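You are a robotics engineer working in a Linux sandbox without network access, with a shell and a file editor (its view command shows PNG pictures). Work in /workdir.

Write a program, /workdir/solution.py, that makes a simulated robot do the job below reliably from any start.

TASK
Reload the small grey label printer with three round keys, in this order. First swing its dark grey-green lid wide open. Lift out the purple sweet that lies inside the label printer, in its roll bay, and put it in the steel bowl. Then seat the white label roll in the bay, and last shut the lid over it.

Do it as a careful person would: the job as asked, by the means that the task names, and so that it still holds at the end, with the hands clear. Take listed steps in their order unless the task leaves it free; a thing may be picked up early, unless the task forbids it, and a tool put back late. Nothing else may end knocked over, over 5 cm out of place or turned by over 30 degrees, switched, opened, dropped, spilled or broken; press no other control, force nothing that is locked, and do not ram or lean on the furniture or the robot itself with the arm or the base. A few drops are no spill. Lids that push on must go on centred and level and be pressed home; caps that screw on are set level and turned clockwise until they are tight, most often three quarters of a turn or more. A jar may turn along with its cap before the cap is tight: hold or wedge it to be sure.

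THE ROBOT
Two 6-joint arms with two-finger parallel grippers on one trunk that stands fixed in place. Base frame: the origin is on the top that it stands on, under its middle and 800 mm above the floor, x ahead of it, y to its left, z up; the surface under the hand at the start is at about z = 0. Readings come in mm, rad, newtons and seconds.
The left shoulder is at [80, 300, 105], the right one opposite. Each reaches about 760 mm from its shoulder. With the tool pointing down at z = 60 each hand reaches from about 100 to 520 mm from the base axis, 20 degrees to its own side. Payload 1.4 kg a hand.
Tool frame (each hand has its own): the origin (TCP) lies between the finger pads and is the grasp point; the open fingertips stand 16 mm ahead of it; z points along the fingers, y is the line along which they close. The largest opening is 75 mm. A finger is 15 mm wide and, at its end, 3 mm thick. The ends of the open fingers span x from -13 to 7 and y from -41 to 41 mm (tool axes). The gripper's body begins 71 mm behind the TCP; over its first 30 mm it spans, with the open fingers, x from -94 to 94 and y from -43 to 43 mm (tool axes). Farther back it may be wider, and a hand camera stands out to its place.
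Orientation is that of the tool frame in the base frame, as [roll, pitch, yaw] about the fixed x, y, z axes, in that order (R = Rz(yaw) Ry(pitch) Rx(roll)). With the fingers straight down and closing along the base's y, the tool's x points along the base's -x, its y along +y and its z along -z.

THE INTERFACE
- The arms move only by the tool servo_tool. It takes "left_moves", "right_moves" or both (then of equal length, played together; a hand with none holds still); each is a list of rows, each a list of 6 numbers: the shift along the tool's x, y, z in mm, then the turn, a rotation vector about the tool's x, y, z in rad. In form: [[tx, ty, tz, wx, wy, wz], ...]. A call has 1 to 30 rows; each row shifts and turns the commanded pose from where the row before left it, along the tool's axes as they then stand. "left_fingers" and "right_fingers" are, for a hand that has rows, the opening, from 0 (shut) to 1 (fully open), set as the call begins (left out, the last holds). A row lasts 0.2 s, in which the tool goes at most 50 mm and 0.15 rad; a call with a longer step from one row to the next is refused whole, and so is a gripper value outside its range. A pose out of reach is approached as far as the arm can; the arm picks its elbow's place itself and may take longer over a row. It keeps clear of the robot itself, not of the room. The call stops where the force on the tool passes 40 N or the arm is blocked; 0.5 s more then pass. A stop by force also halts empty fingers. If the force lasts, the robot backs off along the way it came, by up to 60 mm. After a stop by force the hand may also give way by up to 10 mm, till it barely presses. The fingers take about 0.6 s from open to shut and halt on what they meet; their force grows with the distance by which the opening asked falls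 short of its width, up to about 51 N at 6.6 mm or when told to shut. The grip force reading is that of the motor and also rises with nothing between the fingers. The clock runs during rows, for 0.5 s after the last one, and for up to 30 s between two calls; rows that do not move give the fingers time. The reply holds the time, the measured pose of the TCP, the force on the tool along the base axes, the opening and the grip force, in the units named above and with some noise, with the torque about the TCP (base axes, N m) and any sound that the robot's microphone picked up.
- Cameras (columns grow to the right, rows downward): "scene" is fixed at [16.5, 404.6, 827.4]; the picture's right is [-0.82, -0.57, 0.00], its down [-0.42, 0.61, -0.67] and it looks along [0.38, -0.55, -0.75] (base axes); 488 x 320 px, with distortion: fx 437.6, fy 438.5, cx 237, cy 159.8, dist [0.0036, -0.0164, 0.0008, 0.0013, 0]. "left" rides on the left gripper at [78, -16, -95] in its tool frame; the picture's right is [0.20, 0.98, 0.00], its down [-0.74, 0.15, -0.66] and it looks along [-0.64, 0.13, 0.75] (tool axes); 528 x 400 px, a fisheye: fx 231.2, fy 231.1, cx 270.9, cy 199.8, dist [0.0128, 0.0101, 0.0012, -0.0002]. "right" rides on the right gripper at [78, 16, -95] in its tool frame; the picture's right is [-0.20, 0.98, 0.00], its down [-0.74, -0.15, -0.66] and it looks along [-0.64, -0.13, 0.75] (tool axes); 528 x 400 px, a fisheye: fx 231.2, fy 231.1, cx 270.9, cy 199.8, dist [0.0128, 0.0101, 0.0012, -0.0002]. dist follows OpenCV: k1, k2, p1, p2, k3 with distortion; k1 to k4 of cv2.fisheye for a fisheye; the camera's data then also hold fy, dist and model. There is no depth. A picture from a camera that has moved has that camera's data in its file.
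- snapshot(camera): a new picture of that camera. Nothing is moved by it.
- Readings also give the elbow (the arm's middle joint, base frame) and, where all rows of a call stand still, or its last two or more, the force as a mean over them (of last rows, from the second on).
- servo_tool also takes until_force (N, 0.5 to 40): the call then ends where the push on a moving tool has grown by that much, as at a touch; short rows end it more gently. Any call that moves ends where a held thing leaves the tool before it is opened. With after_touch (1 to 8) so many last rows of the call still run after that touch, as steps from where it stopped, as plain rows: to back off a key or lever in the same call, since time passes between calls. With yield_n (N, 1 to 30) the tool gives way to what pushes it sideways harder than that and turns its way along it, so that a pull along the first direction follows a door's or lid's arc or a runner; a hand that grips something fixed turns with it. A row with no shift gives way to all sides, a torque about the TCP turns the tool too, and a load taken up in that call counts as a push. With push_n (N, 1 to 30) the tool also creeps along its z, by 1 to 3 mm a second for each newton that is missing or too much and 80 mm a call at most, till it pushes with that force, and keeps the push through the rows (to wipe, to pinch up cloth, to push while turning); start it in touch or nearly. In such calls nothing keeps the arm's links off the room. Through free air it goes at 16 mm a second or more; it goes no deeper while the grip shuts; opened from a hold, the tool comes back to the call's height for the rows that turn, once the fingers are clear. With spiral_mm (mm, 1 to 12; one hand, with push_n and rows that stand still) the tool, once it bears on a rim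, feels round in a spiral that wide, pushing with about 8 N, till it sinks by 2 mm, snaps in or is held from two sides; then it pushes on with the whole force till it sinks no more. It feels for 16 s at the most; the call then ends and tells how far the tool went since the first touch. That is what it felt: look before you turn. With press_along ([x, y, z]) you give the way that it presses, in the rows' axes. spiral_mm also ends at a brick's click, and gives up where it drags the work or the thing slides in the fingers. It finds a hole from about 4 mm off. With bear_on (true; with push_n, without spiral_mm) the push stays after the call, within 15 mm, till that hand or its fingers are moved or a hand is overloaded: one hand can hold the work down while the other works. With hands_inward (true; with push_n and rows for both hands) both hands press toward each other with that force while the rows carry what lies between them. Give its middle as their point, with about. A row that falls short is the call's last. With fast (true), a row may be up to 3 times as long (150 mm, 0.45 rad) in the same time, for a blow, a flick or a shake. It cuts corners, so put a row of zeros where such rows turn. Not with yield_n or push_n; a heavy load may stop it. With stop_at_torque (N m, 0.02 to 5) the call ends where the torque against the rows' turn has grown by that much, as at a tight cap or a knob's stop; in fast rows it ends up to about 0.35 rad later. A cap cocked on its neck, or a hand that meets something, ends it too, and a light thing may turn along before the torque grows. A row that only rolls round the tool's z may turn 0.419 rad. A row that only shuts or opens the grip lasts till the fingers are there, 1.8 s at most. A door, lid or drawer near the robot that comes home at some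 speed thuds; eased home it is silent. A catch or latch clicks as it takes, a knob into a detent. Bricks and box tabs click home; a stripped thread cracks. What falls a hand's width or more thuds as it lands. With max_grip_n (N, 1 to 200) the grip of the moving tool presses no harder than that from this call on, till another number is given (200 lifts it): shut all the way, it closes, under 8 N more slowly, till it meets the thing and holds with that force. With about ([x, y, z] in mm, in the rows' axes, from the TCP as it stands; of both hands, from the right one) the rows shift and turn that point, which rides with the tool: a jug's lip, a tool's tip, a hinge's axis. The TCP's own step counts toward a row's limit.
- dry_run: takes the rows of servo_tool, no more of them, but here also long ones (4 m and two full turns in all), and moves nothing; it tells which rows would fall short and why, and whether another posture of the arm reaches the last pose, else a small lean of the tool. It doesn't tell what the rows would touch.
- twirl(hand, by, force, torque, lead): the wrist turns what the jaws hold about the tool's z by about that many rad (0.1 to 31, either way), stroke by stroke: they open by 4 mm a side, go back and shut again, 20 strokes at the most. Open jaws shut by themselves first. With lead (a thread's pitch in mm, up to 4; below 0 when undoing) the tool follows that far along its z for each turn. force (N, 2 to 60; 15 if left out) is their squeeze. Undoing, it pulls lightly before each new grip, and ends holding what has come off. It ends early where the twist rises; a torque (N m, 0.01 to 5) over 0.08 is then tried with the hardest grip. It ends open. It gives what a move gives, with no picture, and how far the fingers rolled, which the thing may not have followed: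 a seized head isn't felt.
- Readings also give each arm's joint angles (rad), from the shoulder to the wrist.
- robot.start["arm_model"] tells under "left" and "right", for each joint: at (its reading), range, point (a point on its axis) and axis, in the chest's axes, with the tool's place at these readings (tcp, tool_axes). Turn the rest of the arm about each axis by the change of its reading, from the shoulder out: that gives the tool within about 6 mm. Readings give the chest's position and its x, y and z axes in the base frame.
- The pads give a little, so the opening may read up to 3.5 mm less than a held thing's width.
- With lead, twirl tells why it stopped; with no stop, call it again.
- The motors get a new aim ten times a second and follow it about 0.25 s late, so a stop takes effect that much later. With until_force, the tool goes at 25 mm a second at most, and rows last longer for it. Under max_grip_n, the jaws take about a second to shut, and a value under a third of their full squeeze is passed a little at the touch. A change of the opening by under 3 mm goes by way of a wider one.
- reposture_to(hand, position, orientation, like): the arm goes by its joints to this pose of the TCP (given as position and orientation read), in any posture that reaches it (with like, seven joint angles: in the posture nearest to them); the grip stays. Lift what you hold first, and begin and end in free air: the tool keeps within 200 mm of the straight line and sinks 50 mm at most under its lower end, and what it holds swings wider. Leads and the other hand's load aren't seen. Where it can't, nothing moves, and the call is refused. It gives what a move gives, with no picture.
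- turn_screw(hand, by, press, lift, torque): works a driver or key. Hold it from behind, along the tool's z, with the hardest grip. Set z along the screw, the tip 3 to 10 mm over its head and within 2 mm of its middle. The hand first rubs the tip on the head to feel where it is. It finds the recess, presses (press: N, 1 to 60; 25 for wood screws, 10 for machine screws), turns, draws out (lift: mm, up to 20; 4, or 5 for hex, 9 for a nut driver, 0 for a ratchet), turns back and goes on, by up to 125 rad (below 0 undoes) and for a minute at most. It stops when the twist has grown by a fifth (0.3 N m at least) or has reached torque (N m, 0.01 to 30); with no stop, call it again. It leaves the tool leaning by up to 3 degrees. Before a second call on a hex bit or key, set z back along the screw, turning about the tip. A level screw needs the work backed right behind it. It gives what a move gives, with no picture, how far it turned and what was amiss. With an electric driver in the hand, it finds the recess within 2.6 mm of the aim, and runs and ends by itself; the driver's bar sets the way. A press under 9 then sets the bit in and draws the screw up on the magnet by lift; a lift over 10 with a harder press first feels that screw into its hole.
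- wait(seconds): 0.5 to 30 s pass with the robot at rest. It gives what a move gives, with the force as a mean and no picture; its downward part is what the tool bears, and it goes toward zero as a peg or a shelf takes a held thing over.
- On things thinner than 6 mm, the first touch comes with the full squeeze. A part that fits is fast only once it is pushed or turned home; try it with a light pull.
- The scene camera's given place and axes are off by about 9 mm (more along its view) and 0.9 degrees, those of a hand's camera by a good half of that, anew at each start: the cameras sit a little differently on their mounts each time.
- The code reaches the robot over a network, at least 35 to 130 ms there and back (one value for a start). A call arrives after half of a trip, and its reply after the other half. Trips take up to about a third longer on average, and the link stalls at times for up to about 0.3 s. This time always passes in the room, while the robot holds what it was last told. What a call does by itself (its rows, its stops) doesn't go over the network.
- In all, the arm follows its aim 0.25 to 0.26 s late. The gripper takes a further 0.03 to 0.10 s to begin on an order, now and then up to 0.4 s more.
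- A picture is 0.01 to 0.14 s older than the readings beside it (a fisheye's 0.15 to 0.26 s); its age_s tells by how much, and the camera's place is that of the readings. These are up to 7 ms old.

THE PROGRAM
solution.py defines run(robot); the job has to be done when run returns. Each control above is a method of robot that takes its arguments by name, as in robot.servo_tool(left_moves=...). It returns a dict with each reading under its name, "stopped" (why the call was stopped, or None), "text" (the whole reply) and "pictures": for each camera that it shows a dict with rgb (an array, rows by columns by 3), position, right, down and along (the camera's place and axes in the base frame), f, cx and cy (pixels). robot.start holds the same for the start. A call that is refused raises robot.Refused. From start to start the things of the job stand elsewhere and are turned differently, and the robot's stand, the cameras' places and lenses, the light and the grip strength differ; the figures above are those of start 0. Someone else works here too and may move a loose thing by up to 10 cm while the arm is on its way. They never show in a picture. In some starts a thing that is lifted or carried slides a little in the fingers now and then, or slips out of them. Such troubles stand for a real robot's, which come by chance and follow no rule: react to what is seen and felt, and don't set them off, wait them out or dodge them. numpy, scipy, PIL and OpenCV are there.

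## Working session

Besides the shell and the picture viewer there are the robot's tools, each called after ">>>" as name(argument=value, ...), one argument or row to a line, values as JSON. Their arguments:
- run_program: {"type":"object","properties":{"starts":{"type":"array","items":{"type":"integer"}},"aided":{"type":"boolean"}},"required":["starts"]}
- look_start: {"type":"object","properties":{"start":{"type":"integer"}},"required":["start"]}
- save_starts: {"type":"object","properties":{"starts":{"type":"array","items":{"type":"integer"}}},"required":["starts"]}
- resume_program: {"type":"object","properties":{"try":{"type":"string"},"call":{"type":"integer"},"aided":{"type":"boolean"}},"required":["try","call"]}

Start 0 reads:
clock: 0.0
left_position: [398.9, 297.5, 123.0]
left_orientation: [-3.136, 0.005, -3.136]
left_ft_force: [0.0, 0.4, 0.1]
left_torque: [0.01, -0.03, -0.04]
left_gripper_width: 75.0
left_finger_force: 0.1
left_joint angles: [0.003, 0.431, 0.0, 1.306, 1.4, 1.566, 0.009]
left_elbow: [189.9, 298.9, 345.1]
right_position: [398.8, -297.4, 130.9]
right_orientation: [3.136, 0.005, 3.136]
right_ft_force: [-0.1, -1.0, -0.6]
right_torque: [-0.01, -0.02, -0.02]
right_gripper_width: 74.9
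right_finger_force: 0.0
right_joint angles: [0.005, 0.433, 0.0, 1.272, 1.431, 1.566, 0.009]
right_elbow: [192.0, -300.9, 343.4]
chest position: [-0.0, -0.1, 105.0]
chest axes: [[1.0, 0.0, 0.0], [0.0, 1.0, 0.0], [0.0, 0.0, 1.0]]
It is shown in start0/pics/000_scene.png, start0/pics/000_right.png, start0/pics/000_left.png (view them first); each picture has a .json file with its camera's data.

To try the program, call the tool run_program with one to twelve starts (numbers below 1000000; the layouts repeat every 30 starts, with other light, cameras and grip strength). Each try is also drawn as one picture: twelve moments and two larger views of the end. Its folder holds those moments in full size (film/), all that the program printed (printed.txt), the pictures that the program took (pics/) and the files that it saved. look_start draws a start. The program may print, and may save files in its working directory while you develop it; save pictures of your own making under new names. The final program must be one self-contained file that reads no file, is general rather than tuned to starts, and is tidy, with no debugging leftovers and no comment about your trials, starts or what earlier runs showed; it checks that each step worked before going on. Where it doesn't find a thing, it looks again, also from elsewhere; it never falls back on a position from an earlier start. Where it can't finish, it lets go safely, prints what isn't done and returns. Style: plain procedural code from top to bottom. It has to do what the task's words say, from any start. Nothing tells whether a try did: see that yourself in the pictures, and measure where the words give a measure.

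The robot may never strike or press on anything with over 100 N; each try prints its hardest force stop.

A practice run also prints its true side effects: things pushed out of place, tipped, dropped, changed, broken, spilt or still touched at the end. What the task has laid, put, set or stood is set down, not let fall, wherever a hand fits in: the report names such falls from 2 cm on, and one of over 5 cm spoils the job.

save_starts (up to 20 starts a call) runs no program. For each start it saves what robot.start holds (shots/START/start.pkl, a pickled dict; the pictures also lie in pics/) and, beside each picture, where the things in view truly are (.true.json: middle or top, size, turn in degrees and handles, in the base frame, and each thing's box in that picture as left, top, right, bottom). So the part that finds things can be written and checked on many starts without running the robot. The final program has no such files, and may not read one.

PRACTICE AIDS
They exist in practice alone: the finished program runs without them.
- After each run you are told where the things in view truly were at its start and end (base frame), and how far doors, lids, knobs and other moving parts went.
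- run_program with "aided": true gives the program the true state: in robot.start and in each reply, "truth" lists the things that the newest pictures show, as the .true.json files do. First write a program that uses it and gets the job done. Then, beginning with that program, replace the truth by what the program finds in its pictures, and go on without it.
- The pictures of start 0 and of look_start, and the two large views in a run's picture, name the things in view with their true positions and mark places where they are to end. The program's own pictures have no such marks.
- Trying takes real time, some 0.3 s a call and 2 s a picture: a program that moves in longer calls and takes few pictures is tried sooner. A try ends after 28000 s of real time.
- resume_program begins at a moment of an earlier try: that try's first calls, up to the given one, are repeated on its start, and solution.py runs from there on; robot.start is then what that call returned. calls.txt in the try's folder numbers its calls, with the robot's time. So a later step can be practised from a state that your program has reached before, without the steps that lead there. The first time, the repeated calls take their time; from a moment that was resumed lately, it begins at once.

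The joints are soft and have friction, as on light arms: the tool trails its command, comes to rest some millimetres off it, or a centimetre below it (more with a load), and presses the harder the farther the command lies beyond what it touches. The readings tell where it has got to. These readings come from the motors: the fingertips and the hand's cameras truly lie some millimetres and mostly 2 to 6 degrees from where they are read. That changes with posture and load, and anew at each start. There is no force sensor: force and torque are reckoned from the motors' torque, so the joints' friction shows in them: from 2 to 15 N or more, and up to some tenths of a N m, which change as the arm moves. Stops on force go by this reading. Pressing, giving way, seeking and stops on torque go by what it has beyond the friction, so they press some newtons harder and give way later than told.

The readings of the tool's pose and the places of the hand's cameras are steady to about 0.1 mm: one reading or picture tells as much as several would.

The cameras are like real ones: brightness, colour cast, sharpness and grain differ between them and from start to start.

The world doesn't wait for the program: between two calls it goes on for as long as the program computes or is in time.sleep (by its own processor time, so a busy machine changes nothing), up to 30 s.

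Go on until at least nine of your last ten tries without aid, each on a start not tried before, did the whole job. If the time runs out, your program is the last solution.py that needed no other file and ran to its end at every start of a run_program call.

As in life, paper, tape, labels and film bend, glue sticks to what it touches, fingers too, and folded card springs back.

```bash
cd /workdir; ls -laR . | head -50; for f in start0/pics/*.json; do echo $f; cat $f; echo; done; nproc; free -g; python3 -V; pip list 2>/dev/null
```

```text
.:
total 16
drwxr-xr-x  4 agent agent 4096 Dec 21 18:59 .
drwxr-xr-x 22 root  root  4096 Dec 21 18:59 ..
drwxr-xr-x  2 agent agent 4096 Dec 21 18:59 pics
drwxr-xr-x  3 agent agent 4096 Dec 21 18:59 start0

./pics:
total 8
drwxr-xr-x 2 agent agent 4096 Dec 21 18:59 .
drwxr-xr-x 4 agent agent 4096 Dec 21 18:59 ..

./start0:
total 12
drwxr-xr-x 3 agent agent 4096 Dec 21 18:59 .
drwxr-xr-x 4 agent agent 4096 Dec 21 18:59 ..
drwxr-xr-x 2 agent agent 4096 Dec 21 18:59 pics

./start0/pics:
total 732
drwxr-xr-x 2 agent agent   4096 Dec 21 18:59 .
drwxr-xr-x 3 agent agent   4096 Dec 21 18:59 ..
-rw-r--r-- 1 agent agent    272 Jan  1  1970 000_left.json
-rw-r--r-- 1 agent agent 252217 Jan  1  1970 000_left.png
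-rw-r--r-- 1 agent agent    273 Jan  1  1970 000_right.json
-rw-r--r-- 1 agent agent 241963 Jan  1  1970 000_right.png
-rw-r--r-- 1 agent agent    271 Jan  1  1970 000_scene.json
-rw-r--r-- 1 agent agent 227011 Jan  1  1970 000_scene.png
start0/pics/000_left.json
{"position": [320.5, 281.6, 217.7], "right": [-0.2067, 0.9784, -0.0061], "down": [0.7343, 0.1592, 0.6599], "along": [0.6466, 0.1319, -0.7514], "f": 231.2, "cx": 270.9, "cy": 199.8, "fy": 231.1, "dist": [0.0128, 0.0101, 0.0012, -0.0002], "model": "fisheye", "age_s": 0.178}
start0/pics/000_right.json
{"position": [320.2, -281.7, 224.9], "right": [0.2085, 0.9781, 0.0057], "down": [0.7344, -0.1604, 0.6594], "along": [0.6459, -0.1332, -0.7517], "f": 231.2, "cx": 270.9, "cy": 199.8, "fy": 231.1, "dist": [0.0128, 0.0101, 0.0012, -0.0002], "model": "fisheye", "age_s": 0.217}
start0/pics/000_scene.json
{"position": [16.5, 404.6, 827.4], "right": [-0.8241, -0.5664, 0.0], "down": [-0.4227, 0.615, -0.6656], "along": [0.377, -0.5486, -0.7463], "f": 437.6, "cx": 237.0, "cy": 159.8, "fy": 438.5, "dist": [0.0036, -0.0164, 0.0008, 0.0013, 0], "model": "radial", "age_s": 0.112}
2
               total        used        free      shared  buff/cache   available
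Mem:               3           0           3           0           0           3
Swap:              0           0           0
Python 3.13.15
```

View /workdir/start0/pics/000_scene.png

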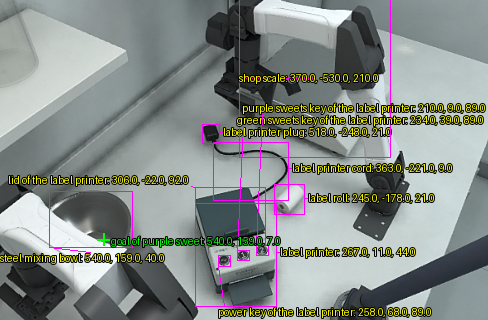

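View /workdir/start0/pics/000_right.png

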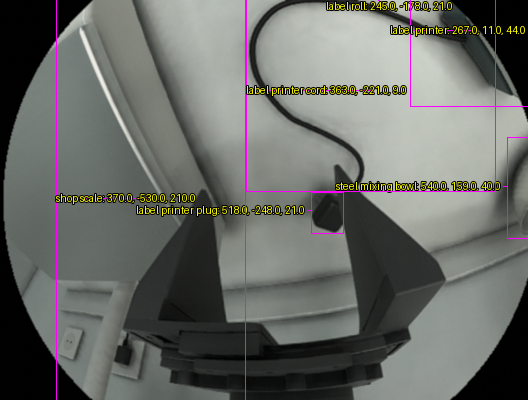

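View /workdir/start0/pics/000_left.png

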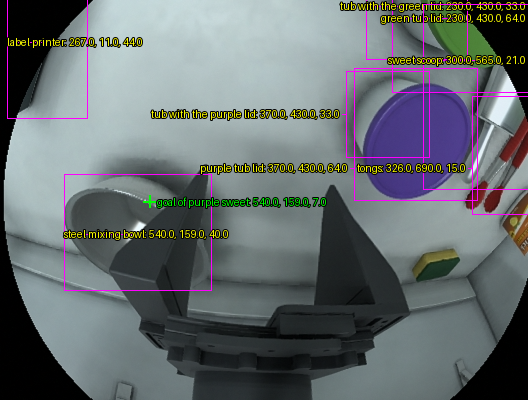

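>>> save_starts(
  starts=[0,1,2,3,4,5,6,7,8,9,10,11,12,13,14,15,16,17,18,19],
)

```text
shots/0: start.pkl, pics/000_scene.true.json, pics/000_right.true.json, pics/000_left.true.json
shots/1: start.pkl, pics/000_scene.true.json, pics/000_right.true.json, pics/000_left.true.json
shots/2: start.pkl, pics/000_scene.true.json, pics/000_right.true.json, pics/000_left.true.json
shots/3: start.pkl, pics/000_scene.true.json, pics/000_right.true.json, pics/000_left.true.json
shots/4: start.pkl, pics/000_scene.true.json, pics/000_right.true.json, pics/000_left.true.json
shots/5: start.pkl, pics/000_scene.true.json, pics/000_right.true.json, pics/000_left.true.json
shots/6: start.pkl, pics/000_scene.true.json, pics/000_right.true.json, pics/000_left.true.json
shots/7: start.pkl, pics/000_scene.true.json, pics/000_right.true.json, pics/000_left.true.json
shots/8: start.pkl, pics/000_scene.true.json, pics/000_right.true.json, pics/000_left.true.json
shots/9: start.pkl, pics/000_scene.true.json, pics/000_right.true.json, pics/000_left.true.json
shots/10: start.pkl, pics/000_scene.true.json, pics/000_right.true.json, pics/000_left.true.json
shots/11: start.pkl, pics/000_scene.true.json, pics/000_right.true.json, pics/000_left.true.json
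shots/12: start.pkl, pics/000_scene.true.json, pics/000_right.true.json, pics/000_left.true.json
shots/13: start.pkl, pics/000_scene.true.json, pics/000_right.true.json, pics/000_left.true.json
shots/14: start.pkl, pics/000_scene.true.json, pics/000_right.true.json, pics/000_left.true.json
shots/15: start.pkl, pics/000_scene.true.json, pics/000_right.true.json, pics/000_left.true.json
shots/16: start.pkl, pics/000_scene.true.json, pics/000_right.true.json, pics/000_left.true.json
shots/17: start.pkl, pics/000_scene.true.json, pics/000_right.true.json, pics/000_left.true.json
shots/18: start.pkl, pics/000_scene.true.json, pics/000_right.true.json, pics/000_left.true.json
shots/19: start.pkl, pics/000_scene.true.json, pics/000_right.true.json, pics/000_left.true.json
```

>>> save_starts(
  starts=[20,21,22,23,24,25,26,27,28,29],
)

```text
shots/20: start.pkl, pics/000_scene.true.json, pics/000_right.true.json, pics/000_left.true.json
shots/21: start.pkl, pics/000_scene.true.json, pics/000_right.true.json, pics/000_left.true.json
shots/22: start.pkl, pics/000_scene.true.json, pics/000_right.true.json, pics/000_left.true.json
shots/23: start.pkl, pics/000_scene.true.json, pics/000_right.true.json, pics/000_left.true.json
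shots/24: start.pkl, pics/000_scene.true.json, pics/000_right.true.json, pics/000_left.true.json
shots/25: start.pkl, pics/000_scene.true.json, pics/000_right.true.json, pics/000_left.true.json
shots/26: start.pkl, pics/000_scene.true.json, pics/000_right.true.json, pics/000_left.true.json
shots/27: start.pkl, pics/000_scene.true.json, pics/000_right.true.json, pics/000_left.true.json
shots/28: start.pkl, pics/000_scene.true.json, pics/000_right.true.json, pics/000_left.true.json
shots/29: start.pkl, pics/000_scene.true.json, pics/000_right.true.json, pics/000_left.true.json
```

```bash
cd /workdir; ls -R shots/0; cat shots/0/pics/000_scene.true.json; echo; python3 -c "
import pickle
s=pickle.load(open('shots/0/start.pkl','rb'))
for k,v in s.items():
    if k=='pictures':
        for c,p in v.items(): print(c,{a:(b if a!='rgb' else b.shape) for a,b in p.items()})
    else: print(k,v)
import numpy,scipy,cv2,PIL
print(numpy.__version__,scipy.__version__,cv2.__version__,PIL.__version__)
"
```

```text
shots/0:
pics
start.pkl

shots/0/pics:
000_left.json
000_left.png
000_left.true.json
000_right.json
000_right.png
000_right.true.json
000_scene.json
000_scene.png
000_scene.true.json
{"time_s": 0.0, "things": [{"name": "lid of the label printer", "centre": [306.0, -22.0, 92.0], "handles": [[268.0, 10.0, 105.0]], "moves": "turns", "axis": [0.64, 0.77, 0.0], "pivot": [352.0, -60.0, 89.0], "now": -0.0, "shut_open": [0.0, 105.0], "box": [195, 187, 265, 245]}, {"name": "steel mixing bowl", "centre": [540.0, 159.0, 40.0], "size": [190.0, 187.0, 80.0], "yaw": 66.0, "tilt": 0, "foot_top_z": [0.0, 80.0], "box": [49, 191, 132, 247]}, {"name": "label roll", "centre": [245.0, -178.0, 21.0], "size": [60.0, 43.0, 43.0], "yaw": 84.0, "tilt": 0, "foot_top_z": [0.0, 43.0], "box": [274, 184, 304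, 214]}, {"name": "purple tub lid", "centre": [370.0, 430.0, 64.0], "size": [116.0, 116.0, 10.0], "yaw": -90.0, "tilt": 0, "foot_top_z": [60.0, 69.0]}, {"name": "label printer cord", "centre": [363.0, -221.0, 9.0], "corners": [[494.0, -228.0, 28.0], [335.0, -85.0, 20.0], [295.0, -251.0, 3.0], [352.0, -297.0, 5.0]], "top_z": 28.0, "box": [213, 142, 288, 200]}, {"name": "label printer plug", "centre": [518.0, -248.0, 21.0], "size": [36.0, 40.0, 43.0], "yaw": -129.0, "tilt": 8, "foot_top_z": [-3.0, 45.0], "box": [202, 124, 219, 143]}, {"name": "tub with the purple lid", "centre": [370.0, 430.0, 33.0], "size": [108.0, 108.0, 65.0], "yaw": -90.0, "tilt": 0, "foot_top_z": [0.0, 65.0]}, {"name": "green tub lid", "centre": [230.0, 430.0, 64.0], "size": [116.0, 116.0, 10.0], "yaw": -90.0, "tilt": 0, "foot_top_z": [60.0, 69.0]}, {"name": "tub with the green lid", "centre": [230.0, 430.0, 33.0], "size": [108.0, 108.0, 65.0], "yaw": -90.0, "tilt": 0, "foot_top_z": [0.0, 65.0]}, {"name": "shop scale", "centre": [370.0, -530.0, 210.0], "size": [320.0, 360.0, 420.0], "yaw": -90.0, "tilt": 0, "foot_top_z": [0.0, 420.0], "box": [239, -6, 390, 157]}, {"name": "power key of the label printer", "centre": [258.0, 68.0, 89.0], "handles": [[258.0, 68.0, 90.0]], "moves": "slides", "axis": [0.0, 0.0, -1.0], "now": -0.0, "shut_open": [0.0, 2.0], "box": [218, 255, 230, 266]}, {"name": "green sweets key of the label printer", "centre": [234.0, 39.0, 89.0], "handles": [[234.0, 39.0, 90.0]], "moves": "slides", "axis": [0.0, 0.0, -1.0], "now": -0.0, "shut_open": [0.0, 2.0], "box": [237, 250, 249, 260]}, {"name": "sweet scoop", "centre": [300.0, 565.0, 21.0], "size": [219.0, 75.0, 41.0], "yaw": 2.0, "tilt": 0, "foot_top_z": [0.0, 41.0], "handles": [[365.0, 569.0, 25.0]]}, {"name": "label printer", "centre":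 [267.0, 11.0, 44.0], "size": [124.0, 223.0, 88.0], "yaw": -130.0, "tilt": 0, "foot_top_z": [0.0, 88.0], "box": [195, 203, 276, 306]}, {"name": "purple sweets key of the label printer", "centre": [210.0, 9.0, 89.0], "handles": [[210.0, 9.0, 90.0]], "moves": "slides", "axis": [0.0, 0.0, -1.0], "now": -0.0, "shut_open": [0.0, 2.0], "box": [256, 245, 268, 255]}, {"name": "tongs", "centre": [326.0, 690.0, 15.0], "size": [269.0, 45.0, 30.0], "yaw": 0.0, "tilt": 0, "foot_top_z": [0.0, 30.0], "handles": [[294.0, 675.0, 15.0]]}]}
stopped None
text clock: 0.0
left_position: [398.9, 297.5, 123.0]
left_orientation: [-3.136, 0.005, -3.136]
left_ft_force: [0.0, 0.4, 0.1]
left_torque: [0.01, -0.03, -0.04]
left_gripper_width: 75.0
left_finger_force: 0.1
left_joint angles: [0.003, 0.431, 0.0, 1.306, 1.4, 1.566, 0.009]
left_elbow: [189.9, 298.9, 345.1]
right_position: [398.8, -297.4, 130.9]
right_orientation: [3.136, 0.005, 3.136]
right_ft_force: [-0.1, -1.0, -0.6]
right_torque: [-0.01, -0.02, -0.02]
right_gripper_width: 74.9
right_finger_force: 0.0
right_joint angles: [0.005, 0.433, 0.0, 1.272, 1.431, 1.566, 0.009]
right_elbow: [192.0, -300.9, 343.4]
chest position: [-0.0, -0.1, 105.0]
chest axes: [[1.0, 0.0, 0.0], [0.0, 1.0, 0.0], [0.0, 0.0, 1.0]]
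clock 0.0
left_position [398.9, 297.5, 123.0]
left_orientation [-3.136, 0.005, -3.136]
left_ft_force [0.0, 0.4, 0.1]
left_torque [0.01, -0.03, -0.04]
left_gripper_width 75.0
left_finger_force 0.1
left_joint angles [0.003, 0.431, 0.0, 1.306, 1.4, 1.566, 0.009]
left_elbow [189.9, 298.9, 345.1]
right_position [398.8, -297.4, 130.9]
right_orientation [3.136, 0.005, 3.136]
right_ft_force [-0.1, -1.0, -0.6]
right_torque [-0.01, -0.02, -0.02]
right_gripper_width 74.9
right_finger_force 0.0
right_joint angles [0.005, 0.433, 0.0, 1.272, 1.431, 1.566, 0.009]
right_elbow [192.0, -300.9, 343.4]
chest position [-0.0, -0.1, 105.0]
chest axes [[1.0, 0.0, 0.0], [0.0, 1.0, 0.0], [0.0, 0.0, 1.0]]
scene {'position': array([ 16.5, 404.6, 827.4]), 'right': array([-0.8241, -0.5664,  0.    ]), 'down': array([-0.4227,  0.615 , -0.6656]), 'along': array([ 0.377 , -0.5486, -0.7463]), 'f': 437.6, 'cx': 237.0, 'cy': 159.8, 'fy': 438.5, 'dist': array([ 0.0036, -0.0164,  0.0008,  0.0013,  0.    ]), 'model': 'radial', 'age_s': 0.112, 'rgb': (320, 488, 3)}
right {'position': array([ 320.2, -281.7,  224.9]), 'right': array([0.2085, 0.9781, 0.0057]), 'down': array([ 0.7344, -0.1604,  0.6594]), 'along': array([ 0.6459, -0.1332, -0.7517]), 'f': 231.2, 'cx': 270.9, 'cy': 199.8, 'fy': 231.1, 'dist': array([ 0.0128,  0.0101,  0.0012, -0.0002]), 'model': 'fisheye', 'age_s': 0.217, 'rgb': (400, 528, 3)}
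left {'position': array([320.5, 281.6, 217.7]), 'right': array([-0.2067,  0.9784, -0.0061]), 'down': array([0.7343, 0.1592, 0.6599]), 'along': array([ 0.6466,  0.1319, -0.7514]), 'f': 231.2, 'cx': 270.9, 'cy': 199.8, 'fy': 231.1, 'dist': array([ 0.0128,  0.0101,  0.0012, -0.0002]), 'model': 'fisheye', 'age_s': 0.178, 'rgb': (400, 528, 3)}
arm_model {'left': {'at': [0.00401, 0.4304, 0.0, 1.30603, 1.39923, 1.56591, 0.00838], 'range': [[-2.58309, 3.01942], [-1.53589, 2.05949], [0.0, 0.0], [0.03491, 3.05433], [-1.53589, 1.53589], [0.03491, 3.10669], [-2.05949, 2.05949]], 'point': [[60.0, 300.0, -40.9], [80.0, 299.9, 0.0], [80.0, 299.9, 0.0], [190.1, 299.5, 240.0], [441.7, 298.5, 258.8], [481.6, 298.3, 185.0], [442.3, 298.3, 149.5]], 'axis': [[0.0, 0.0, -1.0], [0.004, 1.0, 0.0], [0.0, 0.0, 0.0], [0.004, 1.0, 0.0], [0.004, 1.0, 0.0], [1.0, -0.004, 0.0059], [-0.0059, 0.005, 1.0]], 'slides': [False, False, False, False, False, False, False], 'tcp': [399.1, 297.5, 18.2], 'tool_axes': [[-1.0, -0.0044, -0.0059], [-0.0043, 1.0, -0.005], [0.0059, -0.005, -1.0]]}, 'right': {'at': [0.00436, 0.43267, 0.0, 1.27182, 1.43152, 1.56608, 0.00942], 'range': [[-2.58309, 3.01942], [-1.53589, 2.05949], [0.0, 0.0], [0.03491, 3.05433], [-1.53589, 1.53589], [0.03491, 3.10669], [-2.05949, 2.05949]], 'point': [[60.0, -300.0, -40.9], [80.0, -299.9, 0.0], [80.0, -299.9, 0.0], [190.7, -299.4, 239.7], [441.5, -298.3, 266.5], [481.4, -298.1, 192.7], [442.1, -298.2, 157.2]], 'axis': [[0.0, 0.0, 1.0], [-0.0044, 1.0, 0.0], [0.0, 0.0, 0.0], [-0.0044, 1.0, 0.0], [-0.0044, 1.0, 0.0], [-1.0, -0.0044, -0.0056], [0.0055, 0.0048, -1.0]], 'slides': [False, False, False, False, False, False, False], 'tcp': [398.8, -297.3, 26.0], 'tool_axes': [[-1.0, 0.005, -0.0055], [0.005, 1.0, 0.0048], [0.0055, 0.0048, -1.0]]}}
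2.3.5 1.16.1 4.12.0 12.3.0
```

```bash
cd /workdir; cat > summ.py <<'E'
import json,pickle,numpy as np,cv2
for i in range(30):
    T={}
    for c in ['left','right','scene']:
        for t in json.load(open(f'shots/{i}/pics/000_{c}.true.json'))['things']: T[t['name']]=t
    s=pickle.load(open(f'shots/{i}/start.pkl','rb'))
    p=T['label printer'];l=T['lid of the label printer'];r=T['label roll'];b=T['steel mixing bowl']
    print(i,'P',p['centre'],p['size'],p['yaw'],'piv',l['pivot'],'h',l['handles'],l['shut_open'],'R',r['centre'],r['size'],r['yaw'],r['tilt'],'B',b['centre'],b['size'])
    print('    ',s['scene']['position'] if 'scene' in s else s['pictures']['scene']['position'],s['left_position'],s['right_position'],[ (n,t['centre'][:2]) for n,t in T.items() if 'printer' not in n and 'roll' not in n and 'bowl' not in n and 'lid' not in n])
ims=[cv2.imread(f'shots/{i}/pics/000_scene.png') for i in range(30)]
for k in range(3):
    cv2.imwrite(f'm{k}.png',np.vstack([np.hstack(ims[k*12+r*3:k*12+r*3+3]) for r in range(4) if k*12+r*3<30]))
E
python3 summ.py
```

```text
0 P [267.0, 11.0, 44.0] [124.0, 223.0, 88.0] -130.0 piv [352.0, -60.0, 89.0] h [[268.0, 10.0, 105.0]] [0.0, 105.0] R [245.0, -178.0, 21.0] [60.0, 43.0, 43.0] 84.0 0 B [540.0, 159.0, 40.0] [190.0, 187.0, 80.0]
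     [ 16.5 404.6 827.4] [398.9, 297.5, 123.0] [398.8, -297.4, 130.9] [('shop scale', [370.0, -530.0]), ('sweet scoop', [300.0, 565.0]), ('tongs', [326.0, 690.0])]
1 P [267.0, -39.0, 44.0] [124.0, 223.0, 88.0] -130.0 piv [352.0, -110.0, 89.0] h [[268.0, -40.0, 105.0]] [0.0, 105.0] R [294.0, -320.0, 21.0] [60.0, 43.0, 43.0] -55.0 2 B [528.0, 188.0, 40.0] [190.0, 187.0, 80.0]
     [-314.6 -674.8 1496.1] [399.1, 296.9, 128.7] [399.3, -297.0, 131.0] [('sweet scoop', [300.0, 515.0]), ('shop scale', [370.0, -580.0])]
2 P [267.0, 61.0, 44.0] [124.0, 223.0, 88.0] -130.0 piv [352.0, -10.0, 89.0] h [[268.0, 60.0, 105.0]] [0.0, 105.0] R [260.0, -171.0, 22.0] [60.0, 43.0, 43.0] 134.0 64 B [437.0, 298.0, 40.0] [190.0, 187.0, 80.0]
     [ -497.1 -1051.1  1028. ] [398.1, 297.4, 132.3] [398.3, -297.6, 130.8] [('shop scale', [370.0, -480.0]), ('shop scale tare button', [226.0, -540.0]), ('sweet scoop', [300.0, 615.0]), ('shop scale cord', [647.0, -605.0]), ('ink pad', [606.0, 525.0])]
3 P [267.0, 11.0, 44.0] [124.0, 223.0, 88.0] -130.0 piv [352.0, -60.0, 89.0] h [[268.0, 10.0, 105.0]] [0.0, 105.0] R [215.0, -158.0, 21.0] [60.0, 43.0, 43.0] -32.0 0 B [549.0, 216.0, 40.0] [190.0, 187.0, 80.0]
     [ -15.9 -356.7  851. ] [399.7, 297.2, 110.3] [397.1, -297.7, 131.7] [('shop scale', [370.0, -530.0]), ('sweet scoop', [300.0, 565.0]), ('tongs', [326.0, 690.0])]
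4 P [267.0, 11.0, 44.0] [124.0, 223.0, 88.0] -130.0 piv [352.0, -60.0, 89.0] h [[268.0, 10.0, 105.0]] [0.0, 105.0] R [82.0, -97.0, 21.0] [60.0, 43.0, 43.0] 11.0 0 B [558.0, 122.0, 40.0] [190.0, 187.0, 80.0]
     [ 111.1 -430.3  883.4] [398.7, 297.3, 132.8] [396.8, -297.2, 131.2] [('shop scale', [370.0, -530.0]), ('sweet scoop', [300.0, 565.0]), ('tongs', [326.0, 690.0])]
5 P [267.0, 61.0, 44.0] [124.0, 223.0, 88.0] -130.0 piv [352.0, -10.0, 89.0] h [[268.0, 60.0, 105.0]] [0.0, 105.0] R [168.0, -174.0, 21.0] [60.0, 43.0, 43.0] -92.0 0 B [545.0, 246.0, 40.0] [190.0, 187.0, 80.0]
     [  49.7 -450.   819.3] [398.5, 297.3, 133.0] [396.7, -297.8, 131.9] [('shop scale', [370.0, -480.0]), ('sweet scoop', [300.0, 615.0])]
6 P [267.0, 61.0, 44.0] [124.0, 223.0, 88.0] -130.0 piv [352.0, -10.0, 89.0] h [[268.0, 60.0, 105.0]] [0.0, 105.0] R [227.0, -110.0, 21.0] [60.0, 43.0, 43.0] 142.0 0 B [583.0, 284.0, 40.0] [190.0, 187.0, 80.0]
     [  49.2 -423.1  830.5] [399.9, 297.1, 115.2] [399.5, -297.3, 131.0] [('shop scale', [370.0, -480.0]), ('sweet scoop', [300.0, 615.0]), ('glass storage jar', [606.0, 190.0])]
7 P [267.0, 61.0, 44.0] [124.0, 223.0, 88.0] -130.0 piv [352.0, -10.0, 89.0] h [[268.0, 60.0, 105.0]] [0.0, 105.0] R [215.0, -103.0, 21.0] [60.0, 43.0, 43.0] -23.0 0 B [542.0, 182.0, 40.0] [190.0, 187.0, 80.0]
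     [-252.8 -730.1 1452.4] [398.2, 297.2, 136.3] [397.0, -297.7, 129.5] [('shop scale', [370.0, -480.0]), ('shop scale tare button', [226.0, -540.0]), ('sweet scoop', [300.0, 615.0])]
8 P [267.0, 11.0, 44.0] [124.0, 223.0, 88.0] -130.0 piv [352.0, -60.0, 89.0] h [[268.0, 10.0, 105.0]] [0.0, 105.0] R [55.0, -110.0, 21.0] [60.0, 43.0, 43.0] -21.0 0 B [524.0, 124.0, 40.0] [190.0, 187.0, 80.0]
     [ -99.7 -480.7  745.2] [396.5, 297.2, 131.8] [399.4, -297.5, 130.9] [('shop scale', [370.0, -530.0]), ('sweet scoop', [300.0, 565.0]), ('tongs', [326.0, 690.0])]
9 P [267.0, 11.0, 44.0] [124.0, 223.0, 88.0] -130.0 piv [352.0, -60.0, 89.0] h [[268.0, 10.0, 105.0]] [0.0, 105.0] R [256.0, -292.0, 21.0] [60.0, 43.0, 43.0] -42.0 0 B [558.0, 229.0, 40.0] [190.0, 187.0, 80.0]
     [ -26.8 -455.7  797.2] [399.3, 297.0, 121.8] [399.1, -297.5, 131.0] [('shop scale', [370.0, -530.0]), ('sweet scoop', [300.0, 565.0]), ('tongs', [326.0, 690.0])]
10 P [267.0, 11.0, 44.0] [124.0, 223.0, 88.0] -130.0 piv [352.0, -60.0, 89.0] h [[268.0, 10.0, 105.0]] [0.0, 105.0] R [241.0, -216.0, 21.0] [60.0, 43.0, 43.0] -126.0 0 B [546.0, 269.0, 40.0] [190.0, 187.0, 80.0]
     [ 118.7  184.8 1002.2] [397.2, 297.2, 133.0] [398.4, -297.9, 131.0] [('shop scale', [370.0, -530.0]), ('sweet scoop', [300.0, 565.0])]
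11 P [267.0, 11.0, 44.0] [124.0, 223.0, 88.0] -130.0 piv [352.0, -60.0, 89.0] h [[268.0, 10.0, 105.0]] [0.0, 105.0] R [136.0, -190.0, 21.0] [60.0, 43.0, 43.0] -64.0 0 B [578.0, 203.0, 40.0] [190.0, 187.0, 80.0]
     [  59.2 -378.2  891.7] [398.1, 297.2, 132.2] [398.7, -297.5, 131.0] [('shop scale', [370.0, -530.0]), ('sweet scoop', [300.0, 565.0]), ('tongs', [326.0, 690.0])]
12 P [267.0, 61.0, 44.0] [124.0, 223.0, 88.0] -130.0 piv [352.0, -10.0, 89.0] h [[268.0, 60.0, 105.0]] [0.0, 105.0] R [185.0, -202.0, 21.0] [60.0, 43.0, 43.0] -3.0 0 B [509.0, 197.0, 40.0] [190.0, 187.0, 80.0]
     [-159.2 -525.1 1111.2] [396.5, 297.0, 131.5] [399.6, -297.3, 130.5] [('shop scale', [370.0, -480.0]), ('sweet scoop', [300.0, 615.0]), ('shop scale cord', [647.0, -605.0])]
13 P [267.0, 11.0, 44.0] [124.0, 223.0, 88.0] -130.0 piv [352.0, -60.0, 89.0] h [[268.0, 10.0, 105.0]] [0.0, 105.0] R [137.0, -159.0, 21.0] [60.0, 43.0, 43.0] -39.0 0 B [567.0, 232.0, 40.0] [190.0, 187.0, 80.0]
     [  62.5 -395.7  860.5] [398.4, 297.5, 132.1] [399.4, -297.7, 130.9] [('shop scale', [370.0, -530.0]), ('sweet scoop', [300.0, 565.0]), ('tongs', [326.0, 690.0])]
14 P [267.0, 11.0, 44.0] [124.0, 223.0, 88.0] -130.0 piv [352.0, -60.0, 89.0] h [[268.0, 10.0, 105.0]] [0.0, 105.0] R [311.0, -209.0, 21.0] [60.0, 43.0, 43.0] -54.0 0 B [427.0, 256.0, 40.0] [190.0, 187.0, 80.0]
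     [-164.8  836.5  919.1] [399.2, 297.3, 120.8] [399.3, -297.6, 131.2] [('shop scale', [370.0, -530.0]), ('sweet scoop', [300.0, 565.0])]
15 P [267.0, 11.0, 44.0] [124.0, 223.0, 88.0] -130.0 piv [352.0, -60.0, 89.0] h [[268.0, 10.0, 105.0]] [0.0, 105.0] R [296.0, -187.0, 21.0] [60.0, 43.0, 43.0] 49.0 0 B [562.0, 164.0, 40.0] [190.0, 187.0, 80.0]
     [-226.7  744.5  893.6] [398.1, 297.2, 133.3] [396.9, -297.8, 131.9] [('shop scale', [370.0, -530.0]), ('sweet scoop', [300.0, 565.0])]
16 P [267.0, -89.0, 44.0] [124.0, 223.0, 88.0] -130.0 piv [352.0, -160.0, 89.0] h [[268.0, -90.0, 105.0]] [0.0, 105.0] R [215.0, -354.0, 21.0] [60.0, 43.0, 43.0] 28.0 0 B [529.0, 100.0, 40.0] [190.0, 187.0, 80.0]
     [  78.4  693.3 1116. ] [397.0, 297.6, 132.8] [399.2, -297.6, 130.8] [('sweet scoop', [300.0, 465.0]), ('tongs', [326.0, 590.0])]
17 P [267.0, 61.0, 44.0] [124.0, 223.0, 88.0] -130.0 piv [352.0, -10.0, 89.0] h [[268.0, 60.0, 105.0]] [0.0, 105.0] R [285.0, -224.0, 21.0] [60.0, 43.0, 43.0] 4.0 0 B [531.0, 270.0, 40.0] [190.0, 187.0, 80.0]
     [ 243.6 -566.7  758.7] [399.2, 297.1, 123.4] [398.4, -297.6, 131.0] [('shop scale', [370.0, -480.0]), ('sweet scoop', [300.0, 615.0])]
18 P [267.0, 61.0, 44.0] [124.0, 223.0, 88.0] -130.0 piv [352.0, -10.0, 89.0] h [[268.0, 60.0, 105.0]] [0.0, 105.0] R [317.0, -184.0, 21.0] [60.0, 43.0, 43.0] 40.0 0 B [526.0, 263.0, 40.0] [190.0, 187.0, 80.0]
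     [-398.4  870.1 1335.6] [396.6, 297.1, 131.8] [399.6, -297.1, 130.6] [('shop scale', [370.0, -480.0]), ('sweet scoop', [300.0, 615.0])]
19 P [267.0, -89.0, 44.0] [124.0, 223.0, 88.0] -130.0 piv [352.0, -160.0, 89.0] h [[268.0, -90.0, 105.0]] [0.0, 105.0] R [218.0, -353.0, 21.0] [60.0, 43.0, 43.0] 46.0 0 B [561.0, 90.0, 40.0] [190.0, 187.0, 80.0]
     [137.5 495.9 829.4] [397.0, 297.3, 132.3] [398.6, -297.6, 131.2] [('sweet scoop', [300.0, 465.0]), ('tongs', [326.0, 590.0]), ('shop scale', [370.0, -630.0])]
20 P [267.0, 11.0, 44.0] [124.0, 223.0, 88.0] -130.0 piv [352.0, -60.0, 89.0] h [[268.0, 10.0, 105.0]] [0.0, 105.0] R [229.0, -319.0, 21.0] [60.0, 43.0, 43.0] 102.0 0 B [440.0, 200.0, 40.0] [190.0, 187.0, 80.0]
     [-189.7 -506.7 1176.5] [398.8, 297.8, 132.9] [397.2, -297.7, 131.7] [('shop scale', [370.0, -530.0]), ('sweet scoop', [300.0, 565.0]), ('tongs', [326.0, 690.0])]
21 P [267.0, 61.0, 44.0] [124.0, 223.0, 88.0] -130.0 piv [352.0, -10.0, 89.0] h [[268.0, 60.0, 105.0]] [0.0, 105.0] R [204.0, -236.0, 21.0] [60.0, 43.0, 43.0] 79.0 0 B [560.0, 237.0, 40.0] [190.0, 187.0, 80.0]
     [ 78.9 220.1 971.5] [399.9, 297.2, 116.7] [398.8, -297.1, 131.2] [('shop scale', [370.0, -480.0]), ('sweet scoop', [300.0, 615.0])]
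22 P [267.0, 11.0, 44.0] [124.0, 223.0, 88.0] -130.0 piv [352.0, -60.0, 89.0] h [[268.0, 10.0, 105.0]] [0.0, 105.0] R [65.0, -133.0, 21.0] [60.0, 43.0, 43.0] -89.0 0 B [546.0, 231.0, 40.0] [190.0, 187.0, 80.0]
     [ -37.7 -418.4  826. ] [398.7, 297.3, 129.4] [398.6, -297.2, 131.0] [('shop scale', [370.0, -530.0]), ('sweet scoop', [300.0, 565.0]), ('tongs', [326.0, 690.0])]
23 P [267.0, -39.0, 44.0] [124.0, 223.0, 88.0] -130.0 piv [352.0, -110.0, 89.0] h [[268.0, -40.0, 105.0]] [0.0, 105.0] R [276.0, -299.0, 21.0] [60.0, 43.0, 43.0] 142.0 3 B [561.0, 174.0, 40.0] [190.0, 187.0, 80.0]
     [-278.8 -798.7 1413.5] [396.8, 297.4, 132.1] [398.9, -297.3, 130.8] [('sweet scoop', [300.0, 515.0]), ('shop scale', [370.0, -580.0])]
24 P [267.0, 11.0, 44.0] [124.0, 223.0, 88.0] -130.0 piv [352.0, -60.0, 89.0] h [[268.0, 10.0, 105.0]] [0.0, 105.0] R [212.0, -194.0, 21.0] [60.0, 43.0, 43.0] -105.0 0 B [516.0, 119.0, 40.0] [190.0, 187.0, 80.0]
     [ -32.3 -313.9  837.8] [399.0, 297.4, 127.1] [398.9, -297.9, 131.0] [('shop scale', [370.0, -530.0]), ('sweet scoop', [300.0, 565.0]), ('tongs', [326.0, 690.0])]
25 P [267.0, 11.0, 44.0] [124.0, 223.0, 88.0] -130.0 piv [352.0, -60.0, 89.0] h [[268.0, 10.0, 105.0]] [0.0, 105.0] R [232.0, -158.0, 21.0] [60.0, 43.0, 43.0] -38.0 0 B [440.0, 200.0, 40.0] [190.0, 187.0, 80.0]
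     [-224.5  615.9 1023.4] [399.2, 297.3, 129.3] [398.5, -297.5, 131.0] [('shop scale', [370.0, -530.0]), ('sweet scoop', [300.0, 565.0])]
26 P [267.0, 11.0, 44.0] [124.0, 223.0, 88.0] -130.0 piv [352.0, -60.0, 89.0] h [[268.0, 10.0, 105.0]] [0.0, 105.0] R [228.0, -313.0, 21.0] [60.0, 43.0, 43.0] 104.0 0 B [583.0, 226.0, 40.0] [190.0, 187.0, 80.0]
     [ 185.4  159.4 1035.8] [398.5, 297.2, 135.7] [399.2, -298.1, 131.1] [('shop scale', [370.0, -530.0]), ('sweet scoop', [300.0, 565.0])]
27 P [267.0, 11.0, 44.0] [124.0, 223.0, 88.0] -130.0 piv [352.0, -60.0, 89.0] h [[268.0, 10.0, 105.0]] [0.0, 105.0] R [180.0, -221.0, 21.0] [60.0, 43.0, 43.0] -50.0 0 B [535.0, 94.0, 40.0] [190.0, 187.0, 80.0]
     [192.  463.  858.8] [398.5, 297.4, 131.7] [399.4, -297.3, 130.9] [('shop scale', [370.0, -530.0]), ('sweet scoop', [300.0, 565.0]), ('tongs', [326.0, 690.0])]
28 P [267.0, 11.0, 44.0] [124.0, 223.0, 88.0] -130.0 piv [352.0, -60.0, 89.0] h [[268.0, 10.0, 105.0]] [0.0, 105.0] R [273.0, -183.0, 21.0] [60.0, 43.0, 43.0] -25.0 0 B [544.0, 168.0, 40.0] [190.0, 187.0, 80.0]
     [ 79.2 380.  872.6] [398.9, 297.5, 121.2] [399.2, -297.5, 130.5] [('shop scale', [370.0, -530.0]), ('sweet scoop', [300.0, 565.0]), ('tongs', [326.0, 690.0])]
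29 P [267.0, 61.0, 44.0] [124.0, 223.0, 88.0] -130.0 piv [352.0, -10.0, 89.0] h [[268.0, 60.0, 105.0]] [0.0, 105.0] R [309.0, -120.0, 21.0] [60.0, 43.0, 43.0] 164.0 0 B [440.0, 250.0, 40.0] [190.0, 187.0, 80.0]
     [-178.2  736.5 1001.9] [396.6, 297.2, 132.3] [397.8, -297.5, 131.1] [('shop scale', [370.0, -480.0]), ('sweet scoop', [300.0, 615.0]), ('ink pad', [606.0, 525.0])]
```

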